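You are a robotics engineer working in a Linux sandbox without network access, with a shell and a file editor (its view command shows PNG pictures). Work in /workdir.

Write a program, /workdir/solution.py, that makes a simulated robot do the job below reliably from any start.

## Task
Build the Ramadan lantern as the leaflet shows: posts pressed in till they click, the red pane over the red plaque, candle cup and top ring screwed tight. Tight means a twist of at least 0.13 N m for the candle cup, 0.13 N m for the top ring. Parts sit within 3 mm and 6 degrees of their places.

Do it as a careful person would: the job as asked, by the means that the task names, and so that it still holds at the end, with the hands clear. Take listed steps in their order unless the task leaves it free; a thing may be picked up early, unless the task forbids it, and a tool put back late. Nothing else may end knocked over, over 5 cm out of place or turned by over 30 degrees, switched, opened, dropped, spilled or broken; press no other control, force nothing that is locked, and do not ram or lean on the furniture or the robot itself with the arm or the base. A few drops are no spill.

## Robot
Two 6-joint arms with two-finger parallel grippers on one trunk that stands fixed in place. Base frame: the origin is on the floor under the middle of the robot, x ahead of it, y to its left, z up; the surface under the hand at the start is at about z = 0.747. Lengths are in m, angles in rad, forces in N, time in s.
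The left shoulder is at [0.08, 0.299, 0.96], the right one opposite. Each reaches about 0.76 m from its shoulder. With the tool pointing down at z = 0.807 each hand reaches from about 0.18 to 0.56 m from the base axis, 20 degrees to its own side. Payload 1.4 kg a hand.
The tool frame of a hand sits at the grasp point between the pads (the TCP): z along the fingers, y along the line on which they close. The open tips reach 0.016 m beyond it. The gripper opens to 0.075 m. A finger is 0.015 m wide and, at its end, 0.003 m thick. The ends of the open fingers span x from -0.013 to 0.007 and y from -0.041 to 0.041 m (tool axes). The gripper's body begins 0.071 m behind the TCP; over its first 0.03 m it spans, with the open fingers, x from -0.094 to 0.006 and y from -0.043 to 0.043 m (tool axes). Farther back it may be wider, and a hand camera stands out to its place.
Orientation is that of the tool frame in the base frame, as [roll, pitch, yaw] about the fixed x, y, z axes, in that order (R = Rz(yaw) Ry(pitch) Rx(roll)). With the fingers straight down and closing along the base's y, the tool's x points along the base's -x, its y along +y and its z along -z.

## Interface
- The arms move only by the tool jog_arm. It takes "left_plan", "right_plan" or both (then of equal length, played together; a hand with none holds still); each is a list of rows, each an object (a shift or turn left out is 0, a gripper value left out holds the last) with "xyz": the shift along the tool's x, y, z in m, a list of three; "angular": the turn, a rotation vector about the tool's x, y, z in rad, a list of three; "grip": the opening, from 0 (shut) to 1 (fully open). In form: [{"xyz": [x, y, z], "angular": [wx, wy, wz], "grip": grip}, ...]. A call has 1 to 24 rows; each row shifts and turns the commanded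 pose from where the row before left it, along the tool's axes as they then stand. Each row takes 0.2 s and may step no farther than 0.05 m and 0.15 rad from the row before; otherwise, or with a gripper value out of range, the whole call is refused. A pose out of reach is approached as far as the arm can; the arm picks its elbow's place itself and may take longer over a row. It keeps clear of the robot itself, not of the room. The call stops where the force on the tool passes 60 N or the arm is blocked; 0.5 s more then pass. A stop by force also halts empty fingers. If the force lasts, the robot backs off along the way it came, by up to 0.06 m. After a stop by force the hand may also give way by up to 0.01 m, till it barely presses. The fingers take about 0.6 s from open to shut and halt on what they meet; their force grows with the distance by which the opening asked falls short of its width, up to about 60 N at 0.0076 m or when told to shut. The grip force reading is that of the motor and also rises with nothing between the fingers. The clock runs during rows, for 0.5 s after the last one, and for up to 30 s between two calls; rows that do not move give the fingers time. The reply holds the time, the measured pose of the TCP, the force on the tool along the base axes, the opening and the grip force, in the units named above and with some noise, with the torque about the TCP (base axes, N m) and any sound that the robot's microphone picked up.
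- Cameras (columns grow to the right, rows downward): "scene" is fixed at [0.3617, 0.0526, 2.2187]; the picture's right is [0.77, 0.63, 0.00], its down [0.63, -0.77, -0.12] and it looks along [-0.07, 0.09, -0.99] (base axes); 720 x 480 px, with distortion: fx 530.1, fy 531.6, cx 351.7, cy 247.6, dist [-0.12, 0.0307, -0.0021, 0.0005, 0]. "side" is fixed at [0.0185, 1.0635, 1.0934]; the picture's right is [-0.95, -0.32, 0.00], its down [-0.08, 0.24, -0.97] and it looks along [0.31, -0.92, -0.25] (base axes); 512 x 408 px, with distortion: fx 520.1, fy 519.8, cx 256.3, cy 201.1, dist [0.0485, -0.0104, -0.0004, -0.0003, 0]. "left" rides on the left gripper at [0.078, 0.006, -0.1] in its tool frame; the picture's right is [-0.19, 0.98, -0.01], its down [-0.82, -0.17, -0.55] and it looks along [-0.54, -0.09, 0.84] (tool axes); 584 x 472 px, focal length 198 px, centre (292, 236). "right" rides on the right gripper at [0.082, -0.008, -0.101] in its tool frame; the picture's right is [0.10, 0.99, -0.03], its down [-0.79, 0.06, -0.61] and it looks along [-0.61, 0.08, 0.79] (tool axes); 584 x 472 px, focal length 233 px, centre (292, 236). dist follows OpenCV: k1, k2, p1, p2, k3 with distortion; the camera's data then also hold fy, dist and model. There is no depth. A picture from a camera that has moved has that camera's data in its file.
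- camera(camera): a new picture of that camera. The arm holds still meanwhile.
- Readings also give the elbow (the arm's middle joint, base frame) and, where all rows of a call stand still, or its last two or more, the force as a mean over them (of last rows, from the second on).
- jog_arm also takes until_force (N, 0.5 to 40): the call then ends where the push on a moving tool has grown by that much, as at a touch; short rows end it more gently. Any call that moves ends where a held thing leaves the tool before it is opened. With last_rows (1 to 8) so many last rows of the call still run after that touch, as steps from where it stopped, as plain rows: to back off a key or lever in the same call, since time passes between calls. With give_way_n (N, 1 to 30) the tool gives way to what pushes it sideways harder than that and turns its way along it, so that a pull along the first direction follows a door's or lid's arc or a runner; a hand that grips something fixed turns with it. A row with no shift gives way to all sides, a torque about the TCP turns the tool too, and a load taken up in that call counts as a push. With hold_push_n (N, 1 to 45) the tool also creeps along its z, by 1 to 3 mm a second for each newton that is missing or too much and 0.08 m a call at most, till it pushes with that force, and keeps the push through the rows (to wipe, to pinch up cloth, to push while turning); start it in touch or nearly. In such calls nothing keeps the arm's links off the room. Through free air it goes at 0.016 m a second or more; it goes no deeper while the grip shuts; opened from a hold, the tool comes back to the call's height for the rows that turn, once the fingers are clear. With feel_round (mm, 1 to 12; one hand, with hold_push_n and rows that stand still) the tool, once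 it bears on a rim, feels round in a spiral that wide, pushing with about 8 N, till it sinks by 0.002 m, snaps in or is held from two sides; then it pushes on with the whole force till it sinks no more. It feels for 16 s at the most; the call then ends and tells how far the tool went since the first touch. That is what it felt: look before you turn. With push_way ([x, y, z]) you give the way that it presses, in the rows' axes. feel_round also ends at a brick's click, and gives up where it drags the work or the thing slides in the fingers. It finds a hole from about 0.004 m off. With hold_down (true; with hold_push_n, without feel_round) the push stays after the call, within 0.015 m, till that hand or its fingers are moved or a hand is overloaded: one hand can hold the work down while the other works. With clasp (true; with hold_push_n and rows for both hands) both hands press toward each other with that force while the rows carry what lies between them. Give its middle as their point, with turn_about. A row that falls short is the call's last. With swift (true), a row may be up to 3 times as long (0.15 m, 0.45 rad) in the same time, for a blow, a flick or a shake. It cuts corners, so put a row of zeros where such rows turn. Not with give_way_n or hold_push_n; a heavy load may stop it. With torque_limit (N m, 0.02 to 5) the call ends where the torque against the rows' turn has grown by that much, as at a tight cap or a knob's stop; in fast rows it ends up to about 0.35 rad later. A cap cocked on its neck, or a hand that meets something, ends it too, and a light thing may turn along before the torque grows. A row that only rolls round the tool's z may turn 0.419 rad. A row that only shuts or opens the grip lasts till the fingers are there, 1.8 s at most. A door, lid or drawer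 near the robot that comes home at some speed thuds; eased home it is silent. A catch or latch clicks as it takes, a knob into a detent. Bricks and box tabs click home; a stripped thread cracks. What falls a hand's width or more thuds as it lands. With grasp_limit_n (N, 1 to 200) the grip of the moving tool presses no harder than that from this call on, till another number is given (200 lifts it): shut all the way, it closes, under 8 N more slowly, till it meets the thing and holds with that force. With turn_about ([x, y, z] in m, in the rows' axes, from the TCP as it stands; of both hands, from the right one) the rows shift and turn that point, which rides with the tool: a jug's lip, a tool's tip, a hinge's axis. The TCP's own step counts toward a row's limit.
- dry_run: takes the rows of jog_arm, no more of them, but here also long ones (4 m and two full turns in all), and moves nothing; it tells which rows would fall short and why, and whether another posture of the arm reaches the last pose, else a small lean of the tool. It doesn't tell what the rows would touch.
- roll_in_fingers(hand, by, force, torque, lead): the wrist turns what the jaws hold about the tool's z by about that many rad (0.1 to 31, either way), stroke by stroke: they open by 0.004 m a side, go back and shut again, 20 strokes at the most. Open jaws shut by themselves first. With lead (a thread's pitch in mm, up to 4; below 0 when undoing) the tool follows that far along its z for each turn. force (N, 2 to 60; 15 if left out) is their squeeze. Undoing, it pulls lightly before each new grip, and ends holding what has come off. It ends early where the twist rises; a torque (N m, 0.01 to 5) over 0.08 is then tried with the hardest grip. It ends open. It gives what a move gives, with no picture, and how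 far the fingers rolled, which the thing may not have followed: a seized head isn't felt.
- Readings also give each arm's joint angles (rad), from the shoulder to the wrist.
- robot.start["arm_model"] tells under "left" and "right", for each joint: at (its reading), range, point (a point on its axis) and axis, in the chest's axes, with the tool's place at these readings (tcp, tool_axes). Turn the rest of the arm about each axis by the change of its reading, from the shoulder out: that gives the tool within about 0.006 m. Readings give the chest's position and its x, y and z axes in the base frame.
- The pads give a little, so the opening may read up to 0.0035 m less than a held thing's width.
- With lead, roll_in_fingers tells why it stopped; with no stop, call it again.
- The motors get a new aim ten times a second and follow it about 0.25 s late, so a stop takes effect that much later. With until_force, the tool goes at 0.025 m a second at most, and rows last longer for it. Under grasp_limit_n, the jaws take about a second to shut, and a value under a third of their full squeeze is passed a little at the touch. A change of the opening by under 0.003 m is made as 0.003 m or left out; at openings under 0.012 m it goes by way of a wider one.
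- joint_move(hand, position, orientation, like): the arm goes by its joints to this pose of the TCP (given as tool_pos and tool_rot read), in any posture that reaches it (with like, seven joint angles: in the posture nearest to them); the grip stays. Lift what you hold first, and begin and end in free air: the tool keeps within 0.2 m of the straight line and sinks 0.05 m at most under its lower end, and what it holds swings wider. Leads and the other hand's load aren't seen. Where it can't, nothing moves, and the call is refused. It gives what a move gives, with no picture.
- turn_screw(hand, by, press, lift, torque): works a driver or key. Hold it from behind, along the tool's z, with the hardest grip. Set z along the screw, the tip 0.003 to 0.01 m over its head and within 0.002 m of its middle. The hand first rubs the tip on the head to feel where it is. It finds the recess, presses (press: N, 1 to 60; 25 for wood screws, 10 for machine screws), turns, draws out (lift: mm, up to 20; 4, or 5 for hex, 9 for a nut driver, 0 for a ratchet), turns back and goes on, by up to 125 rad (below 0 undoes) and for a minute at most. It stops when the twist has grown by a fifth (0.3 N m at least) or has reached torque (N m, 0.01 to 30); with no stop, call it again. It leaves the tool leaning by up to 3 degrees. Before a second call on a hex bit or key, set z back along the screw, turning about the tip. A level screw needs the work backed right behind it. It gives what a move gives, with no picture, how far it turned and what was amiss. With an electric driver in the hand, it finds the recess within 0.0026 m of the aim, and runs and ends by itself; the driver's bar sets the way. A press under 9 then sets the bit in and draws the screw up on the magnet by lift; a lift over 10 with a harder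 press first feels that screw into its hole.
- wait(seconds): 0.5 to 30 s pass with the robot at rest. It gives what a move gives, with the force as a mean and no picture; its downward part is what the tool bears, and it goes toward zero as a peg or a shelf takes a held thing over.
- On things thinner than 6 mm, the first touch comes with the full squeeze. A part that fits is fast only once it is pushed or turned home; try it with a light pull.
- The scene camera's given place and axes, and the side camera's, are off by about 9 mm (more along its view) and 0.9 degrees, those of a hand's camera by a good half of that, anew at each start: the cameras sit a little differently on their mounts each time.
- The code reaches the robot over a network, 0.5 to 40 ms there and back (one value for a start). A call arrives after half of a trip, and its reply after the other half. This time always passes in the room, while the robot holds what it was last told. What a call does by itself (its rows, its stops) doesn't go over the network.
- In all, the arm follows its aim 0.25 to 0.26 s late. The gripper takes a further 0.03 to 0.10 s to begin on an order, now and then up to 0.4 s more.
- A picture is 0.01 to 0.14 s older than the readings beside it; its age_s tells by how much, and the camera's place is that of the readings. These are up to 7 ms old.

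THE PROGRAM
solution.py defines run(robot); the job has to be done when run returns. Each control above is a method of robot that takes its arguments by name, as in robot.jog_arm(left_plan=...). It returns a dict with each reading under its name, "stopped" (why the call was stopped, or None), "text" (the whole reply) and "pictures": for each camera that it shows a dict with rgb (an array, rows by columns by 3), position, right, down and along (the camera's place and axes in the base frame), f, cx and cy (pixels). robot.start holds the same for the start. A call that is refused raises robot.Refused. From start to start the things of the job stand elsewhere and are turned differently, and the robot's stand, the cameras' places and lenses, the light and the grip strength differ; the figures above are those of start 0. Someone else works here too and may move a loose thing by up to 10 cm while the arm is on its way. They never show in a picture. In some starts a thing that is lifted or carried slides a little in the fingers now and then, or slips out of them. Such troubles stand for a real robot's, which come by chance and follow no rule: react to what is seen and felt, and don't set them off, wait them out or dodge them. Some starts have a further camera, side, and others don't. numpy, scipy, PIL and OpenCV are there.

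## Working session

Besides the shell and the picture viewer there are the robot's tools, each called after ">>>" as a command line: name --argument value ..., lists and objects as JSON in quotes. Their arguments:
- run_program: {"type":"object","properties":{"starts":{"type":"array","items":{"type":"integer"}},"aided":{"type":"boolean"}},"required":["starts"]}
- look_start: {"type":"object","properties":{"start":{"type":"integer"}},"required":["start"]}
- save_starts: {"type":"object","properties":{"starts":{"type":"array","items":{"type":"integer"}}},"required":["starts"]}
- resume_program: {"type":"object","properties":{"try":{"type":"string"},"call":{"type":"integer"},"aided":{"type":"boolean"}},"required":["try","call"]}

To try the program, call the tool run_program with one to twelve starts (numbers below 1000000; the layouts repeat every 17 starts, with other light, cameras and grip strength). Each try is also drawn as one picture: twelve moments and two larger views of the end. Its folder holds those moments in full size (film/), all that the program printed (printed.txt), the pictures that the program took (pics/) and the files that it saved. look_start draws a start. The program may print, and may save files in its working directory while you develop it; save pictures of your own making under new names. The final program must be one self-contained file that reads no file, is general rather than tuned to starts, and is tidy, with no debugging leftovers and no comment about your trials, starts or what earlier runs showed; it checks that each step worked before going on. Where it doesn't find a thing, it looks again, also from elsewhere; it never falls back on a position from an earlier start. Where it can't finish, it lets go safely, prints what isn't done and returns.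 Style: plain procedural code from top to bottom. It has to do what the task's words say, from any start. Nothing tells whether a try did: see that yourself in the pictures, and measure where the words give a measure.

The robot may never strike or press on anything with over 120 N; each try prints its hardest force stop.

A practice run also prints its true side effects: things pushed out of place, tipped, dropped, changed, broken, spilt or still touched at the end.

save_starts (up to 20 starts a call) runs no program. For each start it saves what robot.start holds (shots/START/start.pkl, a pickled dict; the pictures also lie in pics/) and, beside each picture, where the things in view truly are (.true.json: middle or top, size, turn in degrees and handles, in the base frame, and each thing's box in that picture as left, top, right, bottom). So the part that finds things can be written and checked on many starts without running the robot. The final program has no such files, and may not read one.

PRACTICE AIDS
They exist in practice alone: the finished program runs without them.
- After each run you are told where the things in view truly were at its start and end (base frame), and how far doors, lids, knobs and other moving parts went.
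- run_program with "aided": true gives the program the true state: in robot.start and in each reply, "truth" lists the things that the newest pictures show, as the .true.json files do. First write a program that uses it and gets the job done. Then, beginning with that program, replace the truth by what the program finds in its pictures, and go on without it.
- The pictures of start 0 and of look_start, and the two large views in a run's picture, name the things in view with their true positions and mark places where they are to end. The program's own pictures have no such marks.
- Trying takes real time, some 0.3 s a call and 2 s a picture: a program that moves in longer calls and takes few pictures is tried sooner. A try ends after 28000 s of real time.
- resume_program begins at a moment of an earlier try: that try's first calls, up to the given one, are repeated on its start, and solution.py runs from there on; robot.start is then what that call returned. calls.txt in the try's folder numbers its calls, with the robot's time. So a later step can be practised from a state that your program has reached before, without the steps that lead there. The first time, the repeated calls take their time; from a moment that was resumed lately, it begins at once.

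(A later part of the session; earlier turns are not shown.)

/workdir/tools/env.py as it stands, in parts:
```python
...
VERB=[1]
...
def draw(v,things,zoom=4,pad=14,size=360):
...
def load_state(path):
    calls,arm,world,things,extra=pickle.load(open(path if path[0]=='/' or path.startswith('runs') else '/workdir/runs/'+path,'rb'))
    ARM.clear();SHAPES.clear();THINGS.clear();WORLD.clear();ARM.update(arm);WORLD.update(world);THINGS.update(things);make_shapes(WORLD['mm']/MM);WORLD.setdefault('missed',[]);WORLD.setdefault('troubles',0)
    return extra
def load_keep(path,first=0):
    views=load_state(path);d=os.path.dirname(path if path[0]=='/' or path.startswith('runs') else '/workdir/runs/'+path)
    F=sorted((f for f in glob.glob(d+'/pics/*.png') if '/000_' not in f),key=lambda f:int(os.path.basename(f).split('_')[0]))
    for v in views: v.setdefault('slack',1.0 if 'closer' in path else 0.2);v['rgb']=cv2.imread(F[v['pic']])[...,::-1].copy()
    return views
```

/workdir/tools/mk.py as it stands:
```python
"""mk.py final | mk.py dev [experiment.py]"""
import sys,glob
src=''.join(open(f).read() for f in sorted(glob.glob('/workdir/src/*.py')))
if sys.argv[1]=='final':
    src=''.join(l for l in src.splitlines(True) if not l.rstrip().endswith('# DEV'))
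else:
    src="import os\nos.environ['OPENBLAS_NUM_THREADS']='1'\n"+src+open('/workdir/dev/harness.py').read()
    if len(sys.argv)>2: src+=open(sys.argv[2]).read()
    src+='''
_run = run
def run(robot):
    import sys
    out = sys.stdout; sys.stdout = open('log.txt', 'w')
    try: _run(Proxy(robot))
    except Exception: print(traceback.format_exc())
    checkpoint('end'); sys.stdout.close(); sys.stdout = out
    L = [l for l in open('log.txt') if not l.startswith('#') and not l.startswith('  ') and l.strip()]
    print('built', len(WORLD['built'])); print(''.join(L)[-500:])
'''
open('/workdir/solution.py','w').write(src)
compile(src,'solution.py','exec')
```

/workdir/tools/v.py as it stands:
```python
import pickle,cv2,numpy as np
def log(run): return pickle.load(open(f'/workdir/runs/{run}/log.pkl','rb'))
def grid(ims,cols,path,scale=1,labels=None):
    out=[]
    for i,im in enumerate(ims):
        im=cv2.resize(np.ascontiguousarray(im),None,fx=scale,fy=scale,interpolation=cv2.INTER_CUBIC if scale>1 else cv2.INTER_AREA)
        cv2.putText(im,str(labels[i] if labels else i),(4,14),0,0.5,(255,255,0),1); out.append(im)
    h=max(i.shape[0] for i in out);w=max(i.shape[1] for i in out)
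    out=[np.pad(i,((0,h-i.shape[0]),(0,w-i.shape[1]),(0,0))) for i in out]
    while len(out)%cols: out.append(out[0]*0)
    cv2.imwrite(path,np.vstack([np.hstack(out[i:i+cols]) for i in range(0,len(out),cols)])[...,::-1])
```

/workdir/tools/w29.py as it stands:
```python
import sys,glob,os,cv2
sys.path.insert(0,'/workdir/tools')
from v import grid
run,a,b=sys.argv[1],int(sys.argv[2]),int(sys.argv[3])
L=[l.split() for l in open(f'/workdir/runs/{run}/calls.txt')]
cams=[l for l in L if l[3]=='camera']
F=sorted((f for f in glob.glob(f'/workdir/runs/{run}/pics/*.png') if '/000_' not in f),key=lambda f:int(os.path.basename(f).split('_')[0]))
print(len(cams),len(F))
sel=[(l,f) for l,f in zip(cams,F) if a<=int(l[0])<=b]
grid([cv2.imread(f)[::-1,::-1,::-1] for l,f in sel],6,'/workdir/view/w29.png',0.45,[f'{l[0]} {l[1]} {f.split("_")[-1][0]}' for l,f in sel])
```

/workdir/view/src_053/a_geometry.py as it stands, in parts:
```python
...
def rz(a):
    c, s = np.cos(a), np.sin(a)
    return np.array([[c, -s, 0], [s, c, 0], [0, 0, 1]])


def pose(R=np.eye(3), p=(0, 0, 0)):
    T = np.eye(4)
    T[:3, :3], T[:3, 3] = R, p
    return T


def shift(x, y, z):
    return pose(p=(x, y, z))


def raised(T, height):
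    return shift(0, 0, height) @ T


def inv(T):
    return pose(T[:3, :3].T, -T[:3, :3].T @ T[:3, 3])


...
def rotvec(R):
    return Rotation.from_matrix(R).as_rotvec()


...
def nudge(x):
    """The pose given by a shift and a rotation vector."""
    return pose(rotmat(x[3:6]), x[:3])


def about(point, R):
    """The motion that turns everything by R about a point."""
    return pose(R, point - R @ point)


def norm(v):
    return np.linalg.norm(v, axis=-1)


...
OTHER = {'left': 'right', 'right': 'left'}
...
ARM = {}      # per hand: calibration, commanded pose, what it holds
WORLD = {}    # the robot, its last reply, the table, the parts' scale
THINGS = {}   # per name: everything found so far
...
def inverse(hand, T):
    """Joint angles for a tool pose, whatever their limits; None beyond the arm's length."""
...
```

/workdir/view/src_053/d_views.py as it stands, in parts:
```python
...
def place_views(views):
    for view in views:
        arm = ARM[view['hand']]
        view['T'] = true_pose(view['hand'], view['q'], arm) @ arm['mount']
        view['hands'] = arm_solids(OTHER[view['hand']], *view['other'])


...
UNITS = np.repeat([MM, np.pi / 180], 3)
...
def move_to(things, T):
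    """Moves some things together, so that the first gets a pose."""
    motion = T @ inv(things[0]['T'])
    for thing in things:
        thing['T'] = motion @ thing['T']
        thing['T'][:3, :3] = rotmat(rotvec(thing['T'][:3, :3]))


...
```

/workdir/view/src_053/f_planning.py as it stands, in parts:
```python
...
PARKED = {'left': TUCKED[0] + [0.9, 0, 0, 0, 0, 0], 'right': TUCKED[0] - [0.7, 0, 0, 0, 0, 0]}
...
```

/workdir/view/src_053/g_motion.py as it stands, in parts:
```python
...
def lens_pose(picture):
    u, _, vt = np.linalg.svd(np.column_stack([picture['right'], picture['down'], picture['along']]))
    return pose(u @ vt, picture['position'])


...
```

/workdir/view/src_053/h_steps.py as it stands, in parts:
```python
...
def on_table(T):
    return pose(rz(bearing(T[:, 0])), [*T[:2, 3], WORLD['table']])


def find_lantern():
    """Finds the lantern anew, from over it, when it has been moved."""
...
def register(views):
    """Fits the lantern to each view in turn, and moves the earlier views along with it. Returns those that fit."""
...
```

View /workdir/view/w29.png

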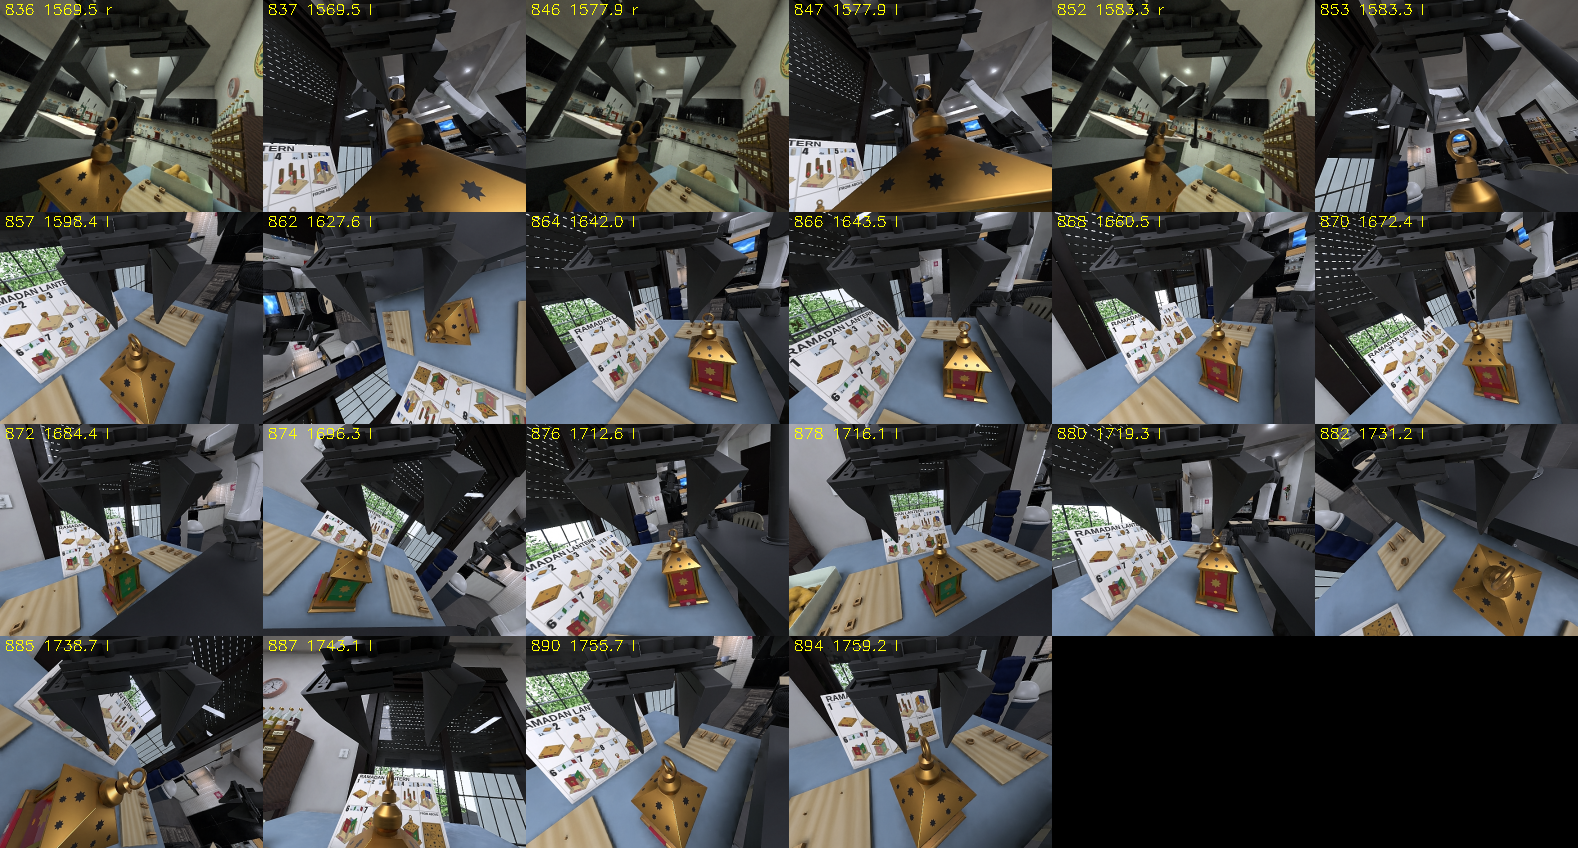

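```bash
cd /workdir && cp -r src view/src_053 && python3 tools/mk.py dev && cat src/d_views.py
```

```text
# ---------------------------------------------------------------- views

def project(view, points):
    Y = (np.asarray(points) - view['T'][:3, 3]) @ view['T'][:3, :3]
    return Y[..., :2] / np.maximum(Y[..., 2:], 1e-4) * view['f'] + CENTRE


def rays(view, pixels):
    return unit(np.c_[(pixels - CENTRE) / view['f'], np.ones(len(pixels))] @ view['T'][:3, :3].T)


def sample(picture, pixels, way=cv2.INTER_CUBIC):
    return cv2.remap(picture, np.clip(pixels, -9, 999).astype(np.float32), None, way)


def place_views(views):
    for view in views:
        arm = ARM[view['hand']]
        view['T'] = true_pose(view['hand'], view['q'], arm) @ arm['mount']
        view['hands'] = arm_solids(OTHER[view['hand']], *view['other'])


def beside_gripper(view, margin):
    """A mask of the pixels that the camera's own hand leaves free."""
    mask = np.ones(SIZE[::-1], np.uint8)
    lens = {'T': ARM[view['hand']]['mount'], 'f': view['f']}
    for corners in gripper(view['hand'], view['width'])['solids'][:7]:
        hull = cv2.convexHull(project(lens, np.maximum(corners, [-1, -1, -0.13])).round().astype(np.int32))
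        cv2.fillConvexPoly(mask, hull, 0)
        cv2.polylines(mask, [hull], True, 0, 2 * margin)
    return mask


def in_frame(pixels, margin):
    return np.all((pixels > margin) & (pixels < SIZE - 1 - margin), axis=-1)


def in_the_way(view, others):
    """The solids that may hide something in a view: both hands, the furniture and the other things."""
    hand = placed(gripper(view['hand'], view['width'])['faces'], view['T'] @ inv(ARM[view['hand']]['mount']))
    return np.vstack([np.vstack([hand[:7], view['hands']]) - [0, 0, 0, 1.5 * MM],
                      WORLD['furniture'] + [0, 0, 0, 4 * MM], solids_of(others)])


def share_seen(view, points, others):
    seen = in_frame(project(view, points), 6)
    return (seen & ~hidden(points, view['T'][:3, 3], in_the_way(view, others))).mean() if seen.any() else 0.0


def skin(thing):
    return apply(thing['T'], SHAPES[thing['kind']]['skin'])


def middle(thing):
    own = SHAPES[thing['kind']]['skin']
    return apply(thing['T'], (own.min(0) + own.max(0)) / 2)


def all_but(*things):
    return [thing for thing in THINGS.values() if not any(thing is other for other in things)]


def best_views(thing, views, count):
    points, others = skin(thing)[::4], all_but(thing)
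    worth = np.array([share_seen(view, points, others) / norm(view['T'][:3, 3] - middle(thing)) for view in views])
    return [views[i] for i in np.argsort(-worth)[:count] if worth[i] > 0.25 * worth.max()]


# ---------------------------------------------------------------- fitting shapes to edges

UNITS = np.repeat([MM, np.pi / 180], 3)


def edges_near(view, things, reach, blockers):
    """Looks across each visible mark for an edge: the marks' places, their offsets in pixels, the edges'
    strength, and how the offsets change with the marks' places and with a shift of the picture.
    Very near marks are measured in coarser pixels."""
    eye, marks = view['T'][:3, 3], []
    for thing in things:
        own = outline(thing['kind'], apply(inv(thing['T']), eye))
        marks.append(np.c_[apply(thing['T'], own[:, :3]), own[:, 3:] @ thing['T'][:3, :3].T])
    marks = np.vstack(marks)
    marks = marks[in_frame(project(view, marks[:, :3]), reach + 3) & ~hidden(marks[:, :3], eye, solids_of(things))]
    marks = marks[~hidden(marks[:, :3], eye, blockers)]
    if len(marks) < 4:
        return None
    points, pixels = marks[:, :3], project(view, marks[:, :3])
    along = unit(project(view, points + 1e-4 * marks[:, 3:]) - pixels)
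    across, steps = along[:, ::-1] * [-1, 1], np.arange(-reach - 1, reach + 1.01, 0.5)
    depth = ((points - eye) @ view['T'][:3, 2])[:, None]
    zoom = np.maximum(1, 0.11 / depth)
    cuts = pixels[:, None] + steps[:, None] * (zoom * across)[:, None]
    light = np.array([sample(view['rgb'], cuts + k * (zoom * along)[:, None]) + 4.0 for k in (-1, 0, 1)]) ** 2.2
    rows = 7.3 * light / light.mean((0, 2), keepdims=True) ** 0.773
    profile = rows.mean(0)
    slope = norm(profile[:, 2:] - profile[:, :-2])
    clean = slope[:, 1:-1] - norm(rows[2] - rows[0])[:, 2:-2] / 2
    peak = (slope[:, 1:-1] >= slope[:, :-2]) & (slope[:, 1:-1] > slope[:, 2:])
    i, k = np.arange(len(points)), (peak * np.clip(clean, 0, 25) * np.exp(-0.7 * (steps[2:-2] / reach) ** 2)).argmax(1)
    a, b, c = slope[i, k], slope[i, k + 1], slope[i, k + 2]
    offset = steps[k + 2] + 0.25 * np.clip((a - c) / np.minimum(a - 2 * b + c, -1e-6), -1, 1)
    by_place = np.c_[across * view['f'], -(across * (pixels - CENTRE)).sum(1)] @ view['T'][:3, :3].T
    return points, offset, peak[i, k] * np.clip((clean[i, k] - 2.5) / 8, 0, 1), by_place / depth / zoom, across / zoom


def fit(things, views, spread, reaches=(3, 2, 1.5), frame=None, growth=1e-6):
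    """Moves some things together till their edges meet those in the views. The spread tells how far they may
    shift (mm) and turn (degrees) along the frame's axes. Returns the share of their edges that was met, and
    how much larger than their shapes they seem."""
    frame = pose(p=middle(things[0])) if frame is None else frame
    spread = np.r_[spread * UNITS, growth, [v['slack'] for v in views for _ in 'xy']]
    views, blockers = [dict(view) for view in views], [in_the_way(view, all_but(*things)) for view in views]
    moved, size = np.zeros(len(spread)), len(spread)
    for reach in reaches:
        J, offsets, weights = [np.zeros((0, size))], [], []
        for n, view in enumerate(views):
            seen = edges_near(view, things, reach, blockers[n])
            if seen:
                points, offset, strength, by_place, across = seen
                arm, by_place = apply(inv(frame), points), by_place @ frame[:3, :3]
                J.append(np.zeros((len(points), size)))
                J[-1][:, :7] = np.c_[by_place, np.cross(arm, by_place), (arm * by_place).sum(1)]
                J[-1][:, 7 + 2 * n:9 + 2 * n] = across
                offsets.extend(offset)
                weights.extend(strength)
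        J, offsets, weights, step = np.vstack(J), np.array(offsets), np.array(weights), np.zeros(size)
        for scale in reach * np.array([1, 0.6, 0.4, 0.3, 0.3]):
            trust = weights / (1 + ((offsets - J @ step) / (1.5 * scale)) ** 2) ** 2 / 0.6 ** 2
            step = np.linalg.solve((J.T * trust) @ J + np.diag(spread ** -2.0),
                                   J.T @ (trust * offsets) - moved / spread ** 2)
        moved += step * (np.arange(size) != 6)
        for view, (x, y) in zip(views, step[7:].reshape(-1, 2)):
            view['T'] = view['T'] @ pose(rotmat([y / view['f'], -x / view['f'], 0]))
        for thing in things:
            thing['T'] = frame @ nudge(step) @ inv(frame) @ thing['T']
        frame = frame @ shift(*step[:3])
    return (weights * (np.abs(offsets - J @ step) < 0.7)).sum() / (len(weights) + 10), step[6]


def move_to(things, T):
    """Moves some things together, so that the first gets a pose."""
    motion = T @ inv(things[0]['T'])
    for thing in things:
        thing['T'] = motion @ thing['T']
        thing['T'][:3, :3] = rotmat(rotvec(thing['T'][:3, :3]))


def fit_from(starts, things, views, spread, reaches=(6, 4, 3, 2, 1.5), frame=None, enough=2.0, bonus=lambda: 0, hops=0):
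    """Fits some things from several poses of the first in turn, then from random hops off the best, till the best
    fit, with its bonus, is good enough, and keeps that."""
    best, rng = (-np.inf, None), np.random.default_rng(WORLD['troubles'])
    for tries in range(len(starts) + hops):
        move_to(things, starts[tries] if tries < len(starts) else best[1])
        if tries >= len(starts):
            pivot = pose(p=middle(things[0])) if frame is None else frame
            move_to(things, pivot @ nudge(rng.normal(0, spread) * UNITS * rng.uniform(0.3, 1.2)) @ inv(pivot) @ best[1])
        score = fit(things, views, spread, reaches, frame)[0] + bonus()
        best = max(best, (score, things[0]['T']), key=lambda pair: pair[0])
        if best[0] > enough - 0.012 * min(tries, 10):
            break
    move_to(things, best[1])
    WORLD['fits'] = tries  # DEV
    return best[0]
```

>>> run_program --starts '[321,317]'

```text
start 321: the program ran to its end; ended at 1613 s after 1000 calls; force stops 0; side effects: none; picture: runs/054_start321/film.png
truly, at the start (base frame, m): lantern plinth middle [0.426, 0.122, 0.76], turned -88.0 degrees; lantern candle middle [0.499, -0.416, 0.788], turned -29.0 degrees; red glass pane middle [0.273, -0.348, 0.811], turned -94.0 degrees; green glass pane middle [0.466, -0.349, 0.811], turned 76.0 degrees; blue glass pane middle [0.311, -0.35, 0.811], turned -102.0 degrees; yellow glass pane middle [0.37, -0.35, 0.811], turned 78.0 degrees; lantern roof middle [0.344, -0.22, 0.801], turned 131.0 degrees; candle cup middle [0.415, 0.283, 0.773], turned -146.0 degrees; corner post middle [0.336, 0.428, 0.818], turned 92.0 degrees; corner post middle [0.32, 0.379, 0.819], turned -94.0 degrees; corner post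 middle [0.388, 0.422, 0.818], turned 81.0 degrees; corner post middle [0.39, 0.374, 0.819], turned -94.0 degrees; top ring middle [0.309, 0.32, 0.764], turned -124.0 degrees; pane board middle [0.392, -0.296, 0.761], turned -94.0 degrees; post board middle [0.429, 0.342, 0.757], turned -94.0 degrees; lantern leaflet middle [0.675, 0.051, 0.877], turned -94.0 degrees
truly, at the end (base frame, m): lantern plinth middle [0.314, 0.066, 0.76], turned -170.0 degrees; lantern candle middle [0.315, 0.065, 0.812], turned 102.0 degrees; red glass pane middle [0.306, 0.107, 0.82], turned 10.0 degrees; green glass pane middle [0.273, 0.058, 0.82], turned 101.0 degrees; blue glass pane middle [0.322, 0.023, 0.82], turned 10.0 degrees; yellow glass pane middle [0.356, 0.073, 0.82], turned -80.0 degrees; lantern roof middle [0.315, 0.066, 0.912], turned -170.0 degrees; candle cup middle [0.314, 0.065, 0.782], turned -119.0 degrees; corner post middle [0.363, 0.031, 0.816], turned 10.0 degrees; corner post middle [0.28, 0.016, 0.816], turned 100.0 degrees; corner post middle [0.265, 0.099, 0.816], turned -80.0 degrees; corner post middle [0.349, 0.114, 0.816], turned 10.0 degrees; top ring middle [0.315, 0.066, 0.97], turned 126.0 degrees; small yellow t-shirt middle [0.446, 0.615, 0.781], its own corners (two of the hem, then the upper outer ends) [[0.522, 0.559, 0.75], [0.345, 0.547, 0.753], [0.378, 0.614, 0.749], [0.467, 0.617, 0.749]], the middle of its top edge [0.381, 0.636, 0.75], 18% lying open; washing tub middle [0.453, 0.605, 0.784], turned -3.0 degrees; pane board middle [0.392, -0.296, 0.761], turned -94.0 degrees
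built 13
Trouble: the ring has slipped out.
The lantern is built.

start 317: the program ran to its end; ended at 2390 s after 1342 calls; force stops 0; side effects: none; picture: runs/054_start317/film.png
truly, at the start (base frame, m): lantern plinth middle [0.39, -0.066, 0.771], turned -1.0 degrees; lantern candle middle [0.429, -0.339, 0.8], turned -29.0 degrees; red glass pane middle [0.386, -0.414, 0.824], turned -77.0 degrees; blue glass pane middle [0.268, -0.394, 0.824], turned 89.0 degrees; yellow glass pane middle [0.35, -0.405, 0.824], turned 90.0 degrees; green glass pane middle [0.231, -0.405, 0.824], turned -90.0 degrees; lantern roof middle [0.292, -0.248, 0.813], turned -49.0 degrees; candle cup middle [0.441, 0.239, 0.784], turned 136.0 degrees; corner post middle [0.321, 0.396, 0.831], turned -94.0 degrees; corner post middle [0.315, 0.324, 0.831], turned -94.0 degrees; corner post middle [0.396, 0.363, 0.83], turned 168.0 degrees; corner post middle [0.365, 0.312, 0.83], turned 83.0 degrees; top ring middle [0.523, 0.362, 0.776], turned 72.0 degrees; small yellow t-shirt middle [0.455, 0.562, 0.792], its own corners (two of the hem, then the upper outer ends) [[0.528, 0.503, 0.761], [0.351, 0.499, 0.765], [0.387, 0.564, 0.76], [0.476, 0.563, 0.76]], the middle of its top edge [0.392, 0.586, 0.761], 18% lying open; washing tub middle [0.461, 0.552, 0.797], turned -5.0 degrees; pane board middle [0.349, -0.344, 0.772], turned -90.0 degrees
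truly, at the end (base frame, m): lantern plinth middle [0.306, 0.036, 0.771], turned -73.0 degrees; lantern candle middle [0.307, 0.036, 0.825], turned -57.0 degrees; red glass pane middle [0.265, 0.022, 0.833], turned 107.0 degrees; blue glass pane middle [0.32, -0.005, 0.833], turned -163.0 degrees; yellow glass pane middle [0.348, 0.048, 0.833], turned 107.0 degrees; green glass pane middle [0.294, 0.077, 0.833], turned 17.0 degrees; lantern roof middle [0.307, 0.036, 0.927], turned -74.0 degrees; candle cup middle [0.307, 0.036, 0.794], turned 128.0 degrees; corner post middle [0.361, 0.007, 0.828], turned -162.0 degrees; corner post middle [0.278, -0.018, 0.828], turned -162.0 degrees; corner post middle [0.336, 0.09, 0.828], turned 107.0 degrees; corner post middle [0.253, 0.065, 0.828], turned 107.0 degrees; top ring middle [0.307, 0.036, 0.987], turned -145.0 degrees; small yellow t-shirt middle [0.455, 0.562, 0.792], its own corners (two of the hem, then the upper outer ends) [[0.528, 0.503, 0.761], [0.351, 0.499, 0.765], [0.387, 0.564, 0.76], [0.476, 0.563, 0.76]], the middle of its top edge [0.392, 0.586, 0.761], 18% lying open; pane board middle [0.349, -0.344, 0.772], turned -90.0 degrees; washing tub middle [0.461, 0.552, 0.797], turned -5.0 degrees
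built 13
Trouble: the ring has slipped out.
The lantern is built.
```

```bash
cd /workdir && for s in 321 317; do echo == $s; awk '/== roof/{f=1} f' runs/054_start$s/log.txt | grep -v "lantern left\|lantern right\|stroke left\|stroke right\|on stud" | cut -c1-170 | head -60; done; echo; grep -h "slipped out\|left the tool" runs/04[2-9]*/printed.txt runs/05[2-4]*/printed.txt | sed 's/row [0-9]*//' | sort | uniq -c
```

```text
== 321
#791 == roof: sim 1304s real 2362s cpu 390s pics 205
#799 closer ring 1.071 [-1.05  0.63  0.1 ] [-2.27  1.78 -1.48]
#799 block 0 0.868 [ 0.93 -0.07 -1.04]
#799 option 2.788 left 60.0 [0.02 1.72 6.99]
#803 pregrasp 1.053 0.3 [ 2.52 -1.28  0.21]
#809 gripped 0.022 F [-0.38 -0.56  2.55] M [-0.06, 0.02, 0.01] w 0.021
#811    >> {'stopped': 'stopped in row 3 (left hand): the held thing left the tool; the commanded pose is now the measured one', 'stopped in row 3 (left hand)': 'the held
Trouble: the ring has slipped out.
#811 == trouble811: sim 1353s real 2424s cpu 403s pics 209
#820 closer ring 1.119 [ 3.24 -0.57 11.85] [ 6.04 -7.14  2.06]
#820 block 0 0.868 [ 2.85  1.39 -1.81]
#820 option 2.804 left 77.48 [-1.65  4.56  7.08]
#823 pregrasp 0.99 0.3 [ 0.39 -0.64  0.79]
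#827 gripped 0.022 F [-0.75 -0.58  1.22] M [-0.03, -0.01, -0.03] w 0.021
#835 == overring: sim 1413s real 2517s cpu 420s pics 214
#837    held 1 0.988 [-0.6  -1.55 -0.11] [-2.17  6.34  0.41]
#840    held 0 0.966 [0.4  0.7  0.78] [ 0.37 -0.69 -2.11]
#840    at [-0.18 -0.29  4.93]
#842    tap [ 1.12 -1.35 -0.73] F [-0.8  1.   3.8] M [0.04, 0.07, 0.02] w 0.021
#844    held 0 0.966 [ 0.75 -1.57  0.01] [-0.59 -0.26  3.19]
#844    seen [ 0.34 -2.13 -0.28]
#847    held 0 0.942 [-0.14  0.09  0.49] [ 0.17  0.74 -0.31]
#847    at [-1.21 -0.9   3.35]
#853    tap [-0.79 -0.25 -5.38] F [-0.8  0.   1.9] M [0.12, 0.11, -0.04] w 0.021
#855    held 0 0.909 [-0.32  0.09 -0.02] [ 0.3  -0.08 -1.82]
#855    seen [-0.24 -0.34 -5.87]
#861 seated ring 1.099 [-0.54 -0.29  3.83] [  0.16   0.77 -24.03]
#861    TRUE []
#861 strokes left 3.6 0.25
#869    TRUE []
#884    TRUE []
#901    TRUE []
#918    TRUE []
#935    TRUE []
#952    TRUE []
#968    TRUE []
#984    TRUE []
#997    TRUE []
#997 down by [ 0.  -0.  -0.4]
#997 == ring: sim 1608s real 3030s cpu 432s pics 236
The lantern is built.
#1000 == end: sim 1613s real 3035s cpu 432s pics 236
== 317
#893 == roof: sim 1530s real 2873s cpu 494s pics 212
#900 closer ring 1.022 [ 1.2   1.02 -0.86] [-1.5   0.37  0.97]
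#900 block 0 0.903 [ 0.79 -0.59 -1.08]
#900 option 4.345 left 104.0 [0.   1.88 5.53]
#903 pregrasp 0.969 0.3 [-0.81  0.39  0.15]
#911 gripped 0.023 F [1.59 0.19 1.18] M [-0.02, -0.02, 0.02] w 0.022
#913 putdown [ 0.45 -0.12  0.77] [ 0.21 -0.34 -0.92]
#916      home [1.06 0.47 1.94] [-7.3, 7.0, -0.2]
#930 closer ring 1.035 [ 1.22 -6.47  1.69] [19.82  7.06 -0.52]
#930 option 2.379 right 90.646 [0.08 1.96 5.98]
#933 pregrasp 1.01 0.3 [-0.85 -0.26 -0.43]
#942 gripped 0.023 F [0.04 0.02 1.11] M [0.05, 0.05, 0.01] w 0.022
#945    >> {'stopped': 'stopped in row 13 (right hand): the held thing left the tool; the commanded pose is now the measured one', 'heard': 'thud, thud', 'stopped in row 
Trouble: the ring has slipped out.
#945 == trouble945: sim 1651s real 3070s cpu 536s pics 220
#953 closer ring 0.098 [ 76.69 -19.94  26.67] [ -15.33   19.83 -141.15]
#953 block 1 0.91 [-0.12 -2.06 -0.53]
#965    try ring [ 364.78 -436.41  761.49] 0.553 0.096
#965    try ring [ 359.56 -428.81  780.84] 0.606 0.155
#965    try ring [ 367.13 -426.58  760.88] 0.504 0.016
#965    try ring [ 188.46 -405.65  770.64] 0.521 0.124
#965    try ring [ 373.42 -297.18  756.48] 0.459 0.064
#965    try ring [ 306.45 -424.48  771.31] 0.407 0.039
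#965    try ring [ 306.31 -420.44  775.22] 0.468 0.062
#965    try ring [ 305.67 -425.37  769.67] 0.483 0.058
#965    try ring [ 364.39 -415.6   770.93] 0.629 0.089
#965    try ring [ 307.56 -427.94  760.66] 0.292 0.04
#965    try ring [ 176.81 -392.37  757.48] 0.227 0.02
#965    try ring [334.26 -21.26 762.97] 0.679 0.3
#971 closer ring 0.589 [35.5  15.32 -2.01] [-33.06  35.87 142.39]
#984    try ring [ 362.59 -415.64  775.38] 0.456 0.121
#984    try ring [ 366.94 -419.24  773.76] 0.439 0.095
#984    try ring [ 246.75 -413.63  771.03] 0.392 0.018
#984    try ring [ 246.75 -410.58  774.66] 0.461 0.042
#984    try ring [ 368.57 -295.7   761.18] 0.461 0.084
#984    try ring [ 183.13 -402.61  753.6 ] 0.441 0.099
#984    try ring [ 362.72 -418.94  777.6 ] 0.55 0.12
#984    try ring [ 186.96 -386.97  780.48] 0.495 0.129
#984    try ring [ 360.61 -294.81  757.4 ] 0.32 0.042
#984    try ring [ 368.4  -415.87  762.67] 0.545 0.056
#984    try ring [ 186.78 -408.32  759.08] 0.42 0.104
#984    try ring [ 187.72 -395.89  783.81] 0.413 0.095
#998    try ring [ 186.21 -409.68  771.24] 0.316 0.046
#998    try ring [ 190.98 -399.68  773.78] 0.388 0.088
#998    try ring [ 187.82 -399.75  773.73] 0.423 0.08
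#998    try ring [ 364.21 -417.89  783.35] 0.483 0.113
#998    try ring [ 375.35 -300.56  758.21] 0.404 0.059
#998    try ring [ 188.92 -403.16  771.95] 0.378 0.057
#998    try ring [ 188.67 -406.27  771.95] 0.474 0.06
#998    try ring [ 361.   -419.31  781.77] 0.511 0.118
#998    try ring [ 364.49 -426.23  781.05] 0.484 0.112
#998    try ring [ 185.61 -406.57  770.56] 0.349 0.06
#998    try ring [ 178.11 -414.58  763.32] 0.217 0.004
#998    try ring [ 180.47 -409.62  767.52] 0.226 0.017
#1012    try ring [480.41  62.18 754.12] 0.958 0.3
#1020 closer ring 0.958 [ 1.46 -0.38  0.35] [-2.35  2.06  0.78]
#1020 option 5.018 left 104.475 [ 0.55  0.15 22.58]
#1023 pregrasp 0.739 0.3 [-1.12  0.99 -1.35]
#1033 gripped 0.049 F [-0.91  0.32  1.36] M [-0.05, 0.02, -0.02] w 0.048
#1035 putdown [ 0.3  -0.14  0.77] [ 0.24  0.14 -0.96]

      1  slipped out.
      5 Trouble: stopped in  (left hand): the held thing left the tool; the commanded pose is now the measured one.
      2 Trouble: the post 1 has slipped out.
      3 Trouble: the post 2 has slipped out.
      1 Trouble: the post 3 has slipped out.
      4 Trouble: the ring has slipped out.
      4 Trouble: the roof has slipped out.
```

```bash
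cd /workdir && ls runs/*/keep_*_lantern.pkl | wc -l; grep -H "found lantern" runs/0[3-5]*/log.txt | cut -c1-110 | tail -40; cat dev/*dev*.py 2>/dev/null | head -80; ls dev
```

```text
17
runs/031_start35/log.txt:#882 found lantern 0.377 [-3.59  1.32  8.  ]
runs/031_start35/log.txt:#888 found lantern 0.355 [-2.03  2.92  6.7 ]
runs/031_start37/log.txt:#1014 found lantern 0.296 [-3.41  4.56 -4.39]
runs/031_start37/log.txt:#1027 found lantern 0.401 [-8.62  3.42 -7.15]
runs/031_start40/log.txt:#303 found lantern 0.823 [-13.01 -26.26  -0.17]
runs/031_start40/log.txt:#340 found lantern 0.845 [-12.5  -24.24  -0.16]
runs/031_start40/log.txt:#375 found lantern 0.861 [-12.84 -21.51   0.72]
runs/035_start39/log.txt:#874 found lantern 0.832 [1.12 3.84 0.56]
runs/035_start39/log.txt:#927 found lantern 0.809 [ 1.61 -5.44 -1.24]
runs/035_start39/log.txt:#947 found lantern 0.813 [-1.06  4.47  0.53]
runs/035_start39/log.txt:#968 found lantern 0.793 [1.41 2.73 2.4 ]
runs/035_start39/log.txt:#988 found lantern 0.777 [ 5.5  -1.06 -0.83]
runs/037_start77/log.txt:#990 found lantern 0.238 [-54.06 168.92 -10.15]
runs/037_start77/log.txt:#1004 found lantern 0.21 [-99.04  49.9    3.58]
runs/037_start77/log.txt:#1019 found lantern 0.203 [-77.73 168.49  -7.84]
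runs/044_start199/log.txt:#202 found lantern 0.799 [0.46 0.32 0.91]
runs/052_start306/log.txt:#993 found lantern 0.567 [5.21 7.61 1.37]
aid.py
base.py
cal.py
edge.py
harness.py
quick.py
x1.py
x2.py
x3.py
x4.py
x5.py
x6.py
x7.py
y1.py
z1.py
z10.py
z11.py
z12.py
z13.py
z14.py
z15.py
z16.py
z2.py
z3.py
z4.py
z5.py
z6.py
z7.py
z8.py
z9.py
```

```bash
cd /workdir && cat runs/053_start321/pics/$(ls runs/053_start321/pics | grep json | sed -n 10p); echo; ls runs/054_start321 | grep state; grep "TRUE" runs/054_start321/log.txt | head -3; cat >> tools/env.py <<'EOF'
def view_of(run,call,width=0.075):
    import json
    cams=[int(l.split()[0]) for l in open(f'/workdir/runs/{run}/calls.txt') if l.split()[3]=='camera']
    F=sorted((f for f in glob.glob(f'/workdir/runs/{run}/pics/*.png') if '/000_' not in f),key=lambda f:int(os.path.basename(f).split('_')[0]))
    f=F[cams.index(call)];hand=f.split('_')[-1][:-4];pic=json.load(open(f[:-3]+'json'));arm=ARM[hand]
    v={'hand':hand,'q':inverse(hand,lens_pose(pic)@inv(arm['bracket'])),'rgb':cv2.imread(f)[...,::-1].copy(),'f':arm['f'],'slack':0.2,'width':width,'other':(PARKED[OTHER[hand]],0.075)}
    place_views([v]);return v
EOF
cat > tools/w30.py <<'EOF'
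exec(open('/workdir/tools/env.py').read())
def keep(*a): pass
VERB[0]=2
load_state('054_start321/state_ring.pkl')
built=WORLD['built'];P=THINGS['plinth']
T0=about(P['T'][:3,3],rz(np.radians(-15)))@P['T'];T0=on_table(shift(0.005,0.001,0)@T0)
move_to(built,T0)
print('table',WORLD['table'],P['T'])
ims=[]
for c,w in ((836,.075),(837,.021),(846,.075),(847,.021),(852,.075),(853,.052),(857,.075),(862,.075),(864,.075),(866,.075),(872,.075),(882,.075)):
    v=view_of('053_start321',c,w)
    if c in (836,852,857) or c>857: move_to(built,T0)
    try: print(c);register([v])
    except RuntimeError as e: print(e)
    ims.append(draw(v,built,size=300))
grid(ims,4,'/workdir/view/w30.png')
EOF
python3 tools/w30.py
```

```text
{"position": [0.1944, 0.5932, 1.0924], "right": [0.7086, 0.678, 0.1955], "down": [0.3455, -0.575, 0.7416], "along": [0.6152, -0.458, -0.6417], "f": 213.8, "cx": 292.0, "cy": 236.0, "age_s": 0.032}
state_blue.pkl
state_candle.pkl
state_cup.pkl
state_end.pkl
state_green.pkl
state_overblue.pkl
state_overcandle.pkl
state_overcup.pkl
state_overgreen.pkl
state_overpost1.pkl
state_overpost2.pkl
state_overpost3.pkl
state_overpost4.pkl
state_overred.pkl
state_overring.pkl
state_overroof.pkl
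state_overyellow.pkl
state_post1.pkl
state_post2.pkl
state_post3.pkl
state_post4.pkl
state_red.pkl
state_ring.pkl
state_roof.pkl
state_survey.pkl
state_trouble811.pkl
state_yellow.pkl
#126    TRUE []
#134    TRUE []
#152    TRUE []
table 0.744835258981063 [[-1.   -0.08  0.    0.32]
 [ 0.08 -1.   -0.    0.07]
 [ 0.    0.    1.    0.74]
 [ 0.    0.    0.    1.  ]]
836
   lantern right 63 0.443 [-4.5  -2.98  1.43] [-0.82  0.49 15.09]
the lantern is not where it was
837
   lantern left 63 0.419 [-14.09   1.17   1.67] [ 0.11  2.51 -0.57]
the lantern is not where it was
846
   lantern right 63 0.464 [-3.15 -3.02  1.91] [ 0.04  0.18 15.56]
the lantern is not where it was
847
   lantern left 63 0.405 [3.55 1.82 0.98] [ 0.06 -1.12 31.09]
the lantern is not where it was
852
   lantern right 8 0.702 [-1.56 -0.67  1.16] [-0.61 -0.37  8.98]
853
   lantern left 63 0.447 [-0.37 -4.41  0.85] [0.69 0.17 8.01]
the lantern is not where it was
857
   lantern left 8 0.732 [-1.36 -1.56 -0.6 ] [0.18 0.04 9.2 ]
862
   lantern left 8 0.686 [-0.09 -2.85 -1.79] [ 0.35 -0.11  9.16]
864
   lantern left 8 0.75 [-0.74 -1.98 -0.24] [ 0.51 -0.16  9.19]
866
   lantern left 1 0.788 [-1.   -1.84  0.08] [ 0.44 -0.19  9.19]
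872
   lantern left 47 0.768 [-1.89 -1.93 -1.19] [0.31 0.59 9.26]
882
   lantern left 8 0.781 [-0.64 -1.52 -0.26] [-0.01 -0.04  9.35]
```

```bash
cd /workdir && cat > tools/w30.py <<'EOF'
exec(open('/workdir/tools/env.py').read())
def keep(*a): pass
VERB[0]=2
load_state('054_start321/state_ring.pkl')
built=WORLD['built'];P=THINGS['plinth'];ring=built.pop();ring['T']=raised(ring['T'],0.004)
T0=about(P['T'][:3,3],rz(np.radians(-5.8)))@P['T'];T0=on_table(shift(0.004,-0.001,0)@T0)
move_to(built+[ring],T0)
ims=[]
for a,b,w in ((828,829,.021),(833,834,.021),(836,837,.021),(846,847,.021),(852,853,.052)):
    try: vs=[view_of('053_start321',a,.075),view_of('053_start321',b,w)]
    except ValueError: print('no',a);continue
    vs[0]['other']=(vs[1]['q'],w);vs[1]['other']=(vs[0]['q'],.075);place_views(vs)
    try: print(a,b);register(vs)
    except RuntimeError as e: print(e)
    print('  total',(P['T']-T0)[:3,3]*1000,np.degrees(rotvec((P['T']@inv(T0))[:3,:3])))
    ims+=[draw(v,built,size=380) for v in vs]
v=view_of('053_start321',857,.075)
try: register([v])
except RuntimeError as e: print(e)
grid(ims[-6:],3,'/workdir/view/w30.png')
EOF
python3 tools/w30.py; grep camera runs/053_start321/calls.txt | sed -n '205,220p'
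```

```text
828 829
   lantern right 6 0.766 [-3.54  0.68  1.2 ] [-0.36 -0.12  4.89]
   lantern left 9 0.755 [ 2.1  -4.43  0.38] [0.54 0.13 0.72]
  total [-1.43 -3.75  1.58] [ 0.19 -0.02  5.61]
833 834
   lantern right 5 0.706 [-2.06  4.27 -0.45] [-0.57 -0.13 -0.65]
   lantern left 23 0.687 [ 2.04 -4.23  0.59] [ 0.69 -0.02  0.35]
  total [-1.45 -3.71  1.72] [ 0.31 -0.17  5.31]
836 837
   lantern right 5 0.718 [-1.99  4.24 -0.61] [-0.68 -0.02 -0.32]
   lantern left 6 0.763 [ 2.13 -3.72  1.02] [0.63 0.03 0.4 ]
  total [-1.31 -3.19  2.13] [ 0.26 -0.16  5.38]
846 847
   lantern right 5 0.714 [-2.18  3.76 -0.99] [-0.72 -0.02 -0.26]
   lantern left 6 0.698 [ 2.26 -3.56  0.75] [0.67 0.01 0.14]
  total [-1.22 -2.98  1.89] [ 0.2  -0.17  5.27]
852 853
   lantern right 5 0.745 [ 1.34  3.61 -0.6 ] [-0.78 -0.45 -5.32]
   lantern left 63 0.569 [-0.31 -6.7   0.44] [0.28 0.07 0.08]
  total [-0.19 -6.07  1.72] [-0.33 -0.52  0.03]
   lantern left 4 0.694 [-0.05  2.64 -2.4 ] [-1.04  0.54 -0.35]
777 1374.2 s camera
799 1475.3 s camera
801 1479.6 s camera
804 1489.5 s camera
808 1512.5 s camera
822 1555.1 s camera
823 1555.2 s camera
824 1555.2 s camera
828 1563.5 s camera
829 1563.6 s camera
833 1568.0 s camera
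834 1568.0 s camera
836 1569.5 s camera
837 1569.5 s camera
846 1577.9 s camera
847 1577.9 s camera
```

View /workdir/view/w30.png

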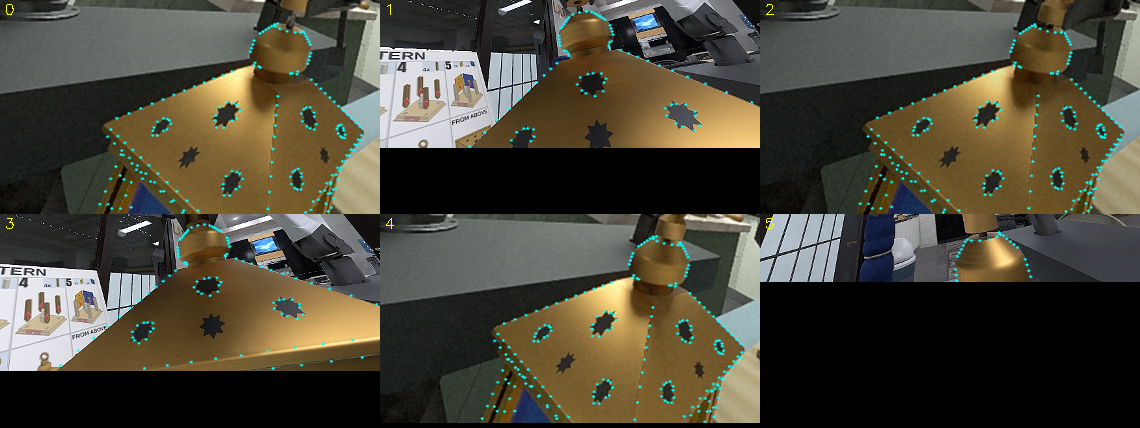

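```bash
cd /workdir && cat > tools/w31.py <<'EOF'
exec(open('/workdir/tools/env.py').read())
def keep(*a): pass
VERB[0]=0
load_state('054_start321/state_ring.pkl')
built=WORLD['built'];P=THINGS['plinth'];ring=built.pop();ring['T']=raised(ring['T'],0.004)
T0=about(P['T'][:3,3],rz(np.radians(-5.8)))@P['T'];T0=on_table(shift(0.004,-0.001,0)@T0)
move_to(built+[ring],T0)
rng=np.random.default_rng(0)
for k in range(12):
    move_to(built,T0@nudge(rng.normal(0,[1,1,1,.2,.2,1])*UNITS))
    vs=[view_of('053_start321',852,.075),view_of('053_start321',853,.052)]
    vs[0]['other']=(vs[1]['q'],.052);vs[1]['other']=(vs[0]['q'],.075);place_views(vs)
    try: register(vs)
    except RuntimeError as e: print(e)
    print('  total',(P['T']-T0)[:3,3]*1000,np.degrees(rotvec((P['T']@inv(T0))[:3,:3])),end=' ')
    try: register([view_of('053_start321',857,.075)]);print('next ok')
    except RuntimeError as e: print(e)
EOF
python3 tools/w31.py; ls runs/*/keep_*_lantern.pkl
```

```text
  total [-1.84 -2.93  1.93] [ 0.2   0.02 -0.37] next ok
  total [-1.59 -4.52  1.51] [  0.28  -0.04 -22.4 ] next ok
  total [-1.7  -3.06  2.02] [ 0.17 -0.03 -0.43] next ok
  total [-1.83 -2.91  1.94] [ 0.2   0.02 -0.34] next ok
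  total [-1.82 -2.94  1.94] [ 0.2   0.01 -0.37] next ok
  total [-1.82 -2.94  1.94] [ 0.2   0.01 -0.37] next ok
  total [-1.7  -5.08  1.52] [ 0.18 -0.11  7.39] next ok
  total [-1.84 -3.    1.93] [ 0.19  0.02 -0.33] next ok
  total [-1.82 -3.    1.95] [ 0.18  0.01 -0.35] next ok
  total [-0.91 -4.83  1.89] [-0.17 -0.26 -0.36] next ok
  total [-1.39 -4.47  1.58] [ 0.23 -0.15  7.4 ] next ok
  total [-1.82 -2.97  1.94] [ 0.19  0.01 -0.31] next ok
runs/031_start35/keep_0882_lantern.pkl
runs/031_start35/keep_0888_lantern.pkl
runs/031_start37/keep_1014_lantern.pkl
runs/031_start37/keep_1027_lantern.pkl
runs/031_start40/keep_0303_lantern.pkl
runs/031_start40/keep_0340_lantern.pkl
runs/031_start40/keep_0375_lantern.pkl
runs/035_start39/keep_0874_lantern.pkl
runs/035_start39/keep_0927_lantern.pkl
runs/035_start39/keep_0947_lantern.pkl
runs/035_start39/keep_0968_lantern.pkl
runs/035_start39/keep_0988_lantern.pkl
runs/037_start77/keep_0990_lantern.pkl
runs/037_start77/keep_1004_lantern.pkl
runs/037_start77/keep_1019_lantern.pkl
runs/044_start199/keep_0202_lantern.pkl
runs/052_start306/keep_0993_lantern.pkl
```

```bash
cd /workdir && cat > tools/w32.py <<'EOF'
# find_lantern offline: start from a wrong pose
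exec(open('/workdir/tools/env.py').read())
def keep(*a): pass
VERB[0]=0
cases=[]
def c321(calls):
    load_state('054_start321/state_ring.pkl');P=THINGS['plinth']
    move_to(WORLD['built'],on_table(shift(0.004,-0.001,0)@about(P['T'][:3,3],rz(np.radians(-5.8)))@P['T']))
    return [{**view_of('053_start321',c),'slack':1.0} for c in calls]
for calls in ([862],[864,866],[868],[870],[872],[874],[876,878,880],[882]): cases.append((f'321 {calls}',lambda calls=calls:c321(calls)))
for f in ('031_start40/keep_0303','035_start39/keep_0874','035_start39/keep_0988','044_start199/keep_0202','052_start306/keep_0993'): cases.append((f,lambda f=f:load_keep(f+'_lantern.pkl')))
part=int(sys.argv[1]) if len(sys.argv)>1 else None
for n,(name,load) in enumerate(cases):
    if part is not None and n%2!=part: continue
    views=load();built=WORLD['built'];T0=built[0]['T'];rng=np.random.default_rng(n);out=[];t0=time.process_time()
    for arm in ARM.values(): arm.setdefault('amend',np.eye(4))
    look_at=lambda *a,**k: views
    for far in (0,0.0,0.02,0.05,0.08,0.1):
        a=rng.uniform(0,6.28);move_to(built,shift(far*np.cos(a),far*np.sin(a),0)@T0@pose(rz(rng.uniform(-0.75,0.75))))
        try: find_lantern();d=norm((built[0]['T']-T0)[:3,3])*1000;r=np.degrees(norm(rotvec((built[0]['T']@inv(T0))[:3,:3])));out.append('ok' if d<12 and r<5 else f'WRONG({d:.0f},{r:.0f})')
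        except RuntimeError: out.append('--')
    print(name,len(views),len(built),out,'%.1fs'%((time.process_time()-t0)/6),flush=True)
EOF
(python3 tools/w32.py 0 & python3 tools/w32.py 1; wait)
```

```text
321 [862] 1 13 ['--', '--', '--', '--', '--', '--'] 6.5s
321 [868] 1 13 ['--', '--', '--', '--', '--', '--'] 6.7s
321 [864, 866] 2 13 ['--', '--', '--', '--', '--', '--'] 14.2s
321 [872] 1 13 ['ok', '--', '--', '--', '--', '--'] 7.1s
321 [870] 1 13 ['--', 'ok', '--', '--', '--', '--'] 6.5s
321 [874] 1 13 ['--', '--', '--', '--', '--', '--'] 6.7s
321 [876, 878, 880] 3 13 ['--', 'ok', '--', '--', '--', '--'] 11.3s
321 [882] 1 13 ['--', '--', '--', '--', '--', '--'] 6.2s
031_start40/keep_0303 6 2 ['WRONG(29,15)', 'WRONG(29,15)', 'WRONG(29,15)', 'WRONG(29,15)', 'WRONG(29,15)', 'WRONG(29,15)'] 3.8s
035_start39/keep_0988 6 12 ['--', '--', '--', '--', '--', '--'] 7.7s
035_start39/keep_0874 6 12 ['ok', 'ok', '--', '--', 'ok', '--'] 15.7s
044_start199/keep_0202 6 2 ['ok', 'ok', 'ok', 'ok', 'ok', 'ok'] 2.9s
052_start306/keep_0993 6 13 ['--', 'WRONG(9,10)', 'WRONG(9,10)', 'WRONG(10,10)', '--', 'WRONG(9,10)'] 15.1s
```

```bash
cd /workdir && python3 tools/w29.py 053_start317 885 940
```

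```text
258 258
```

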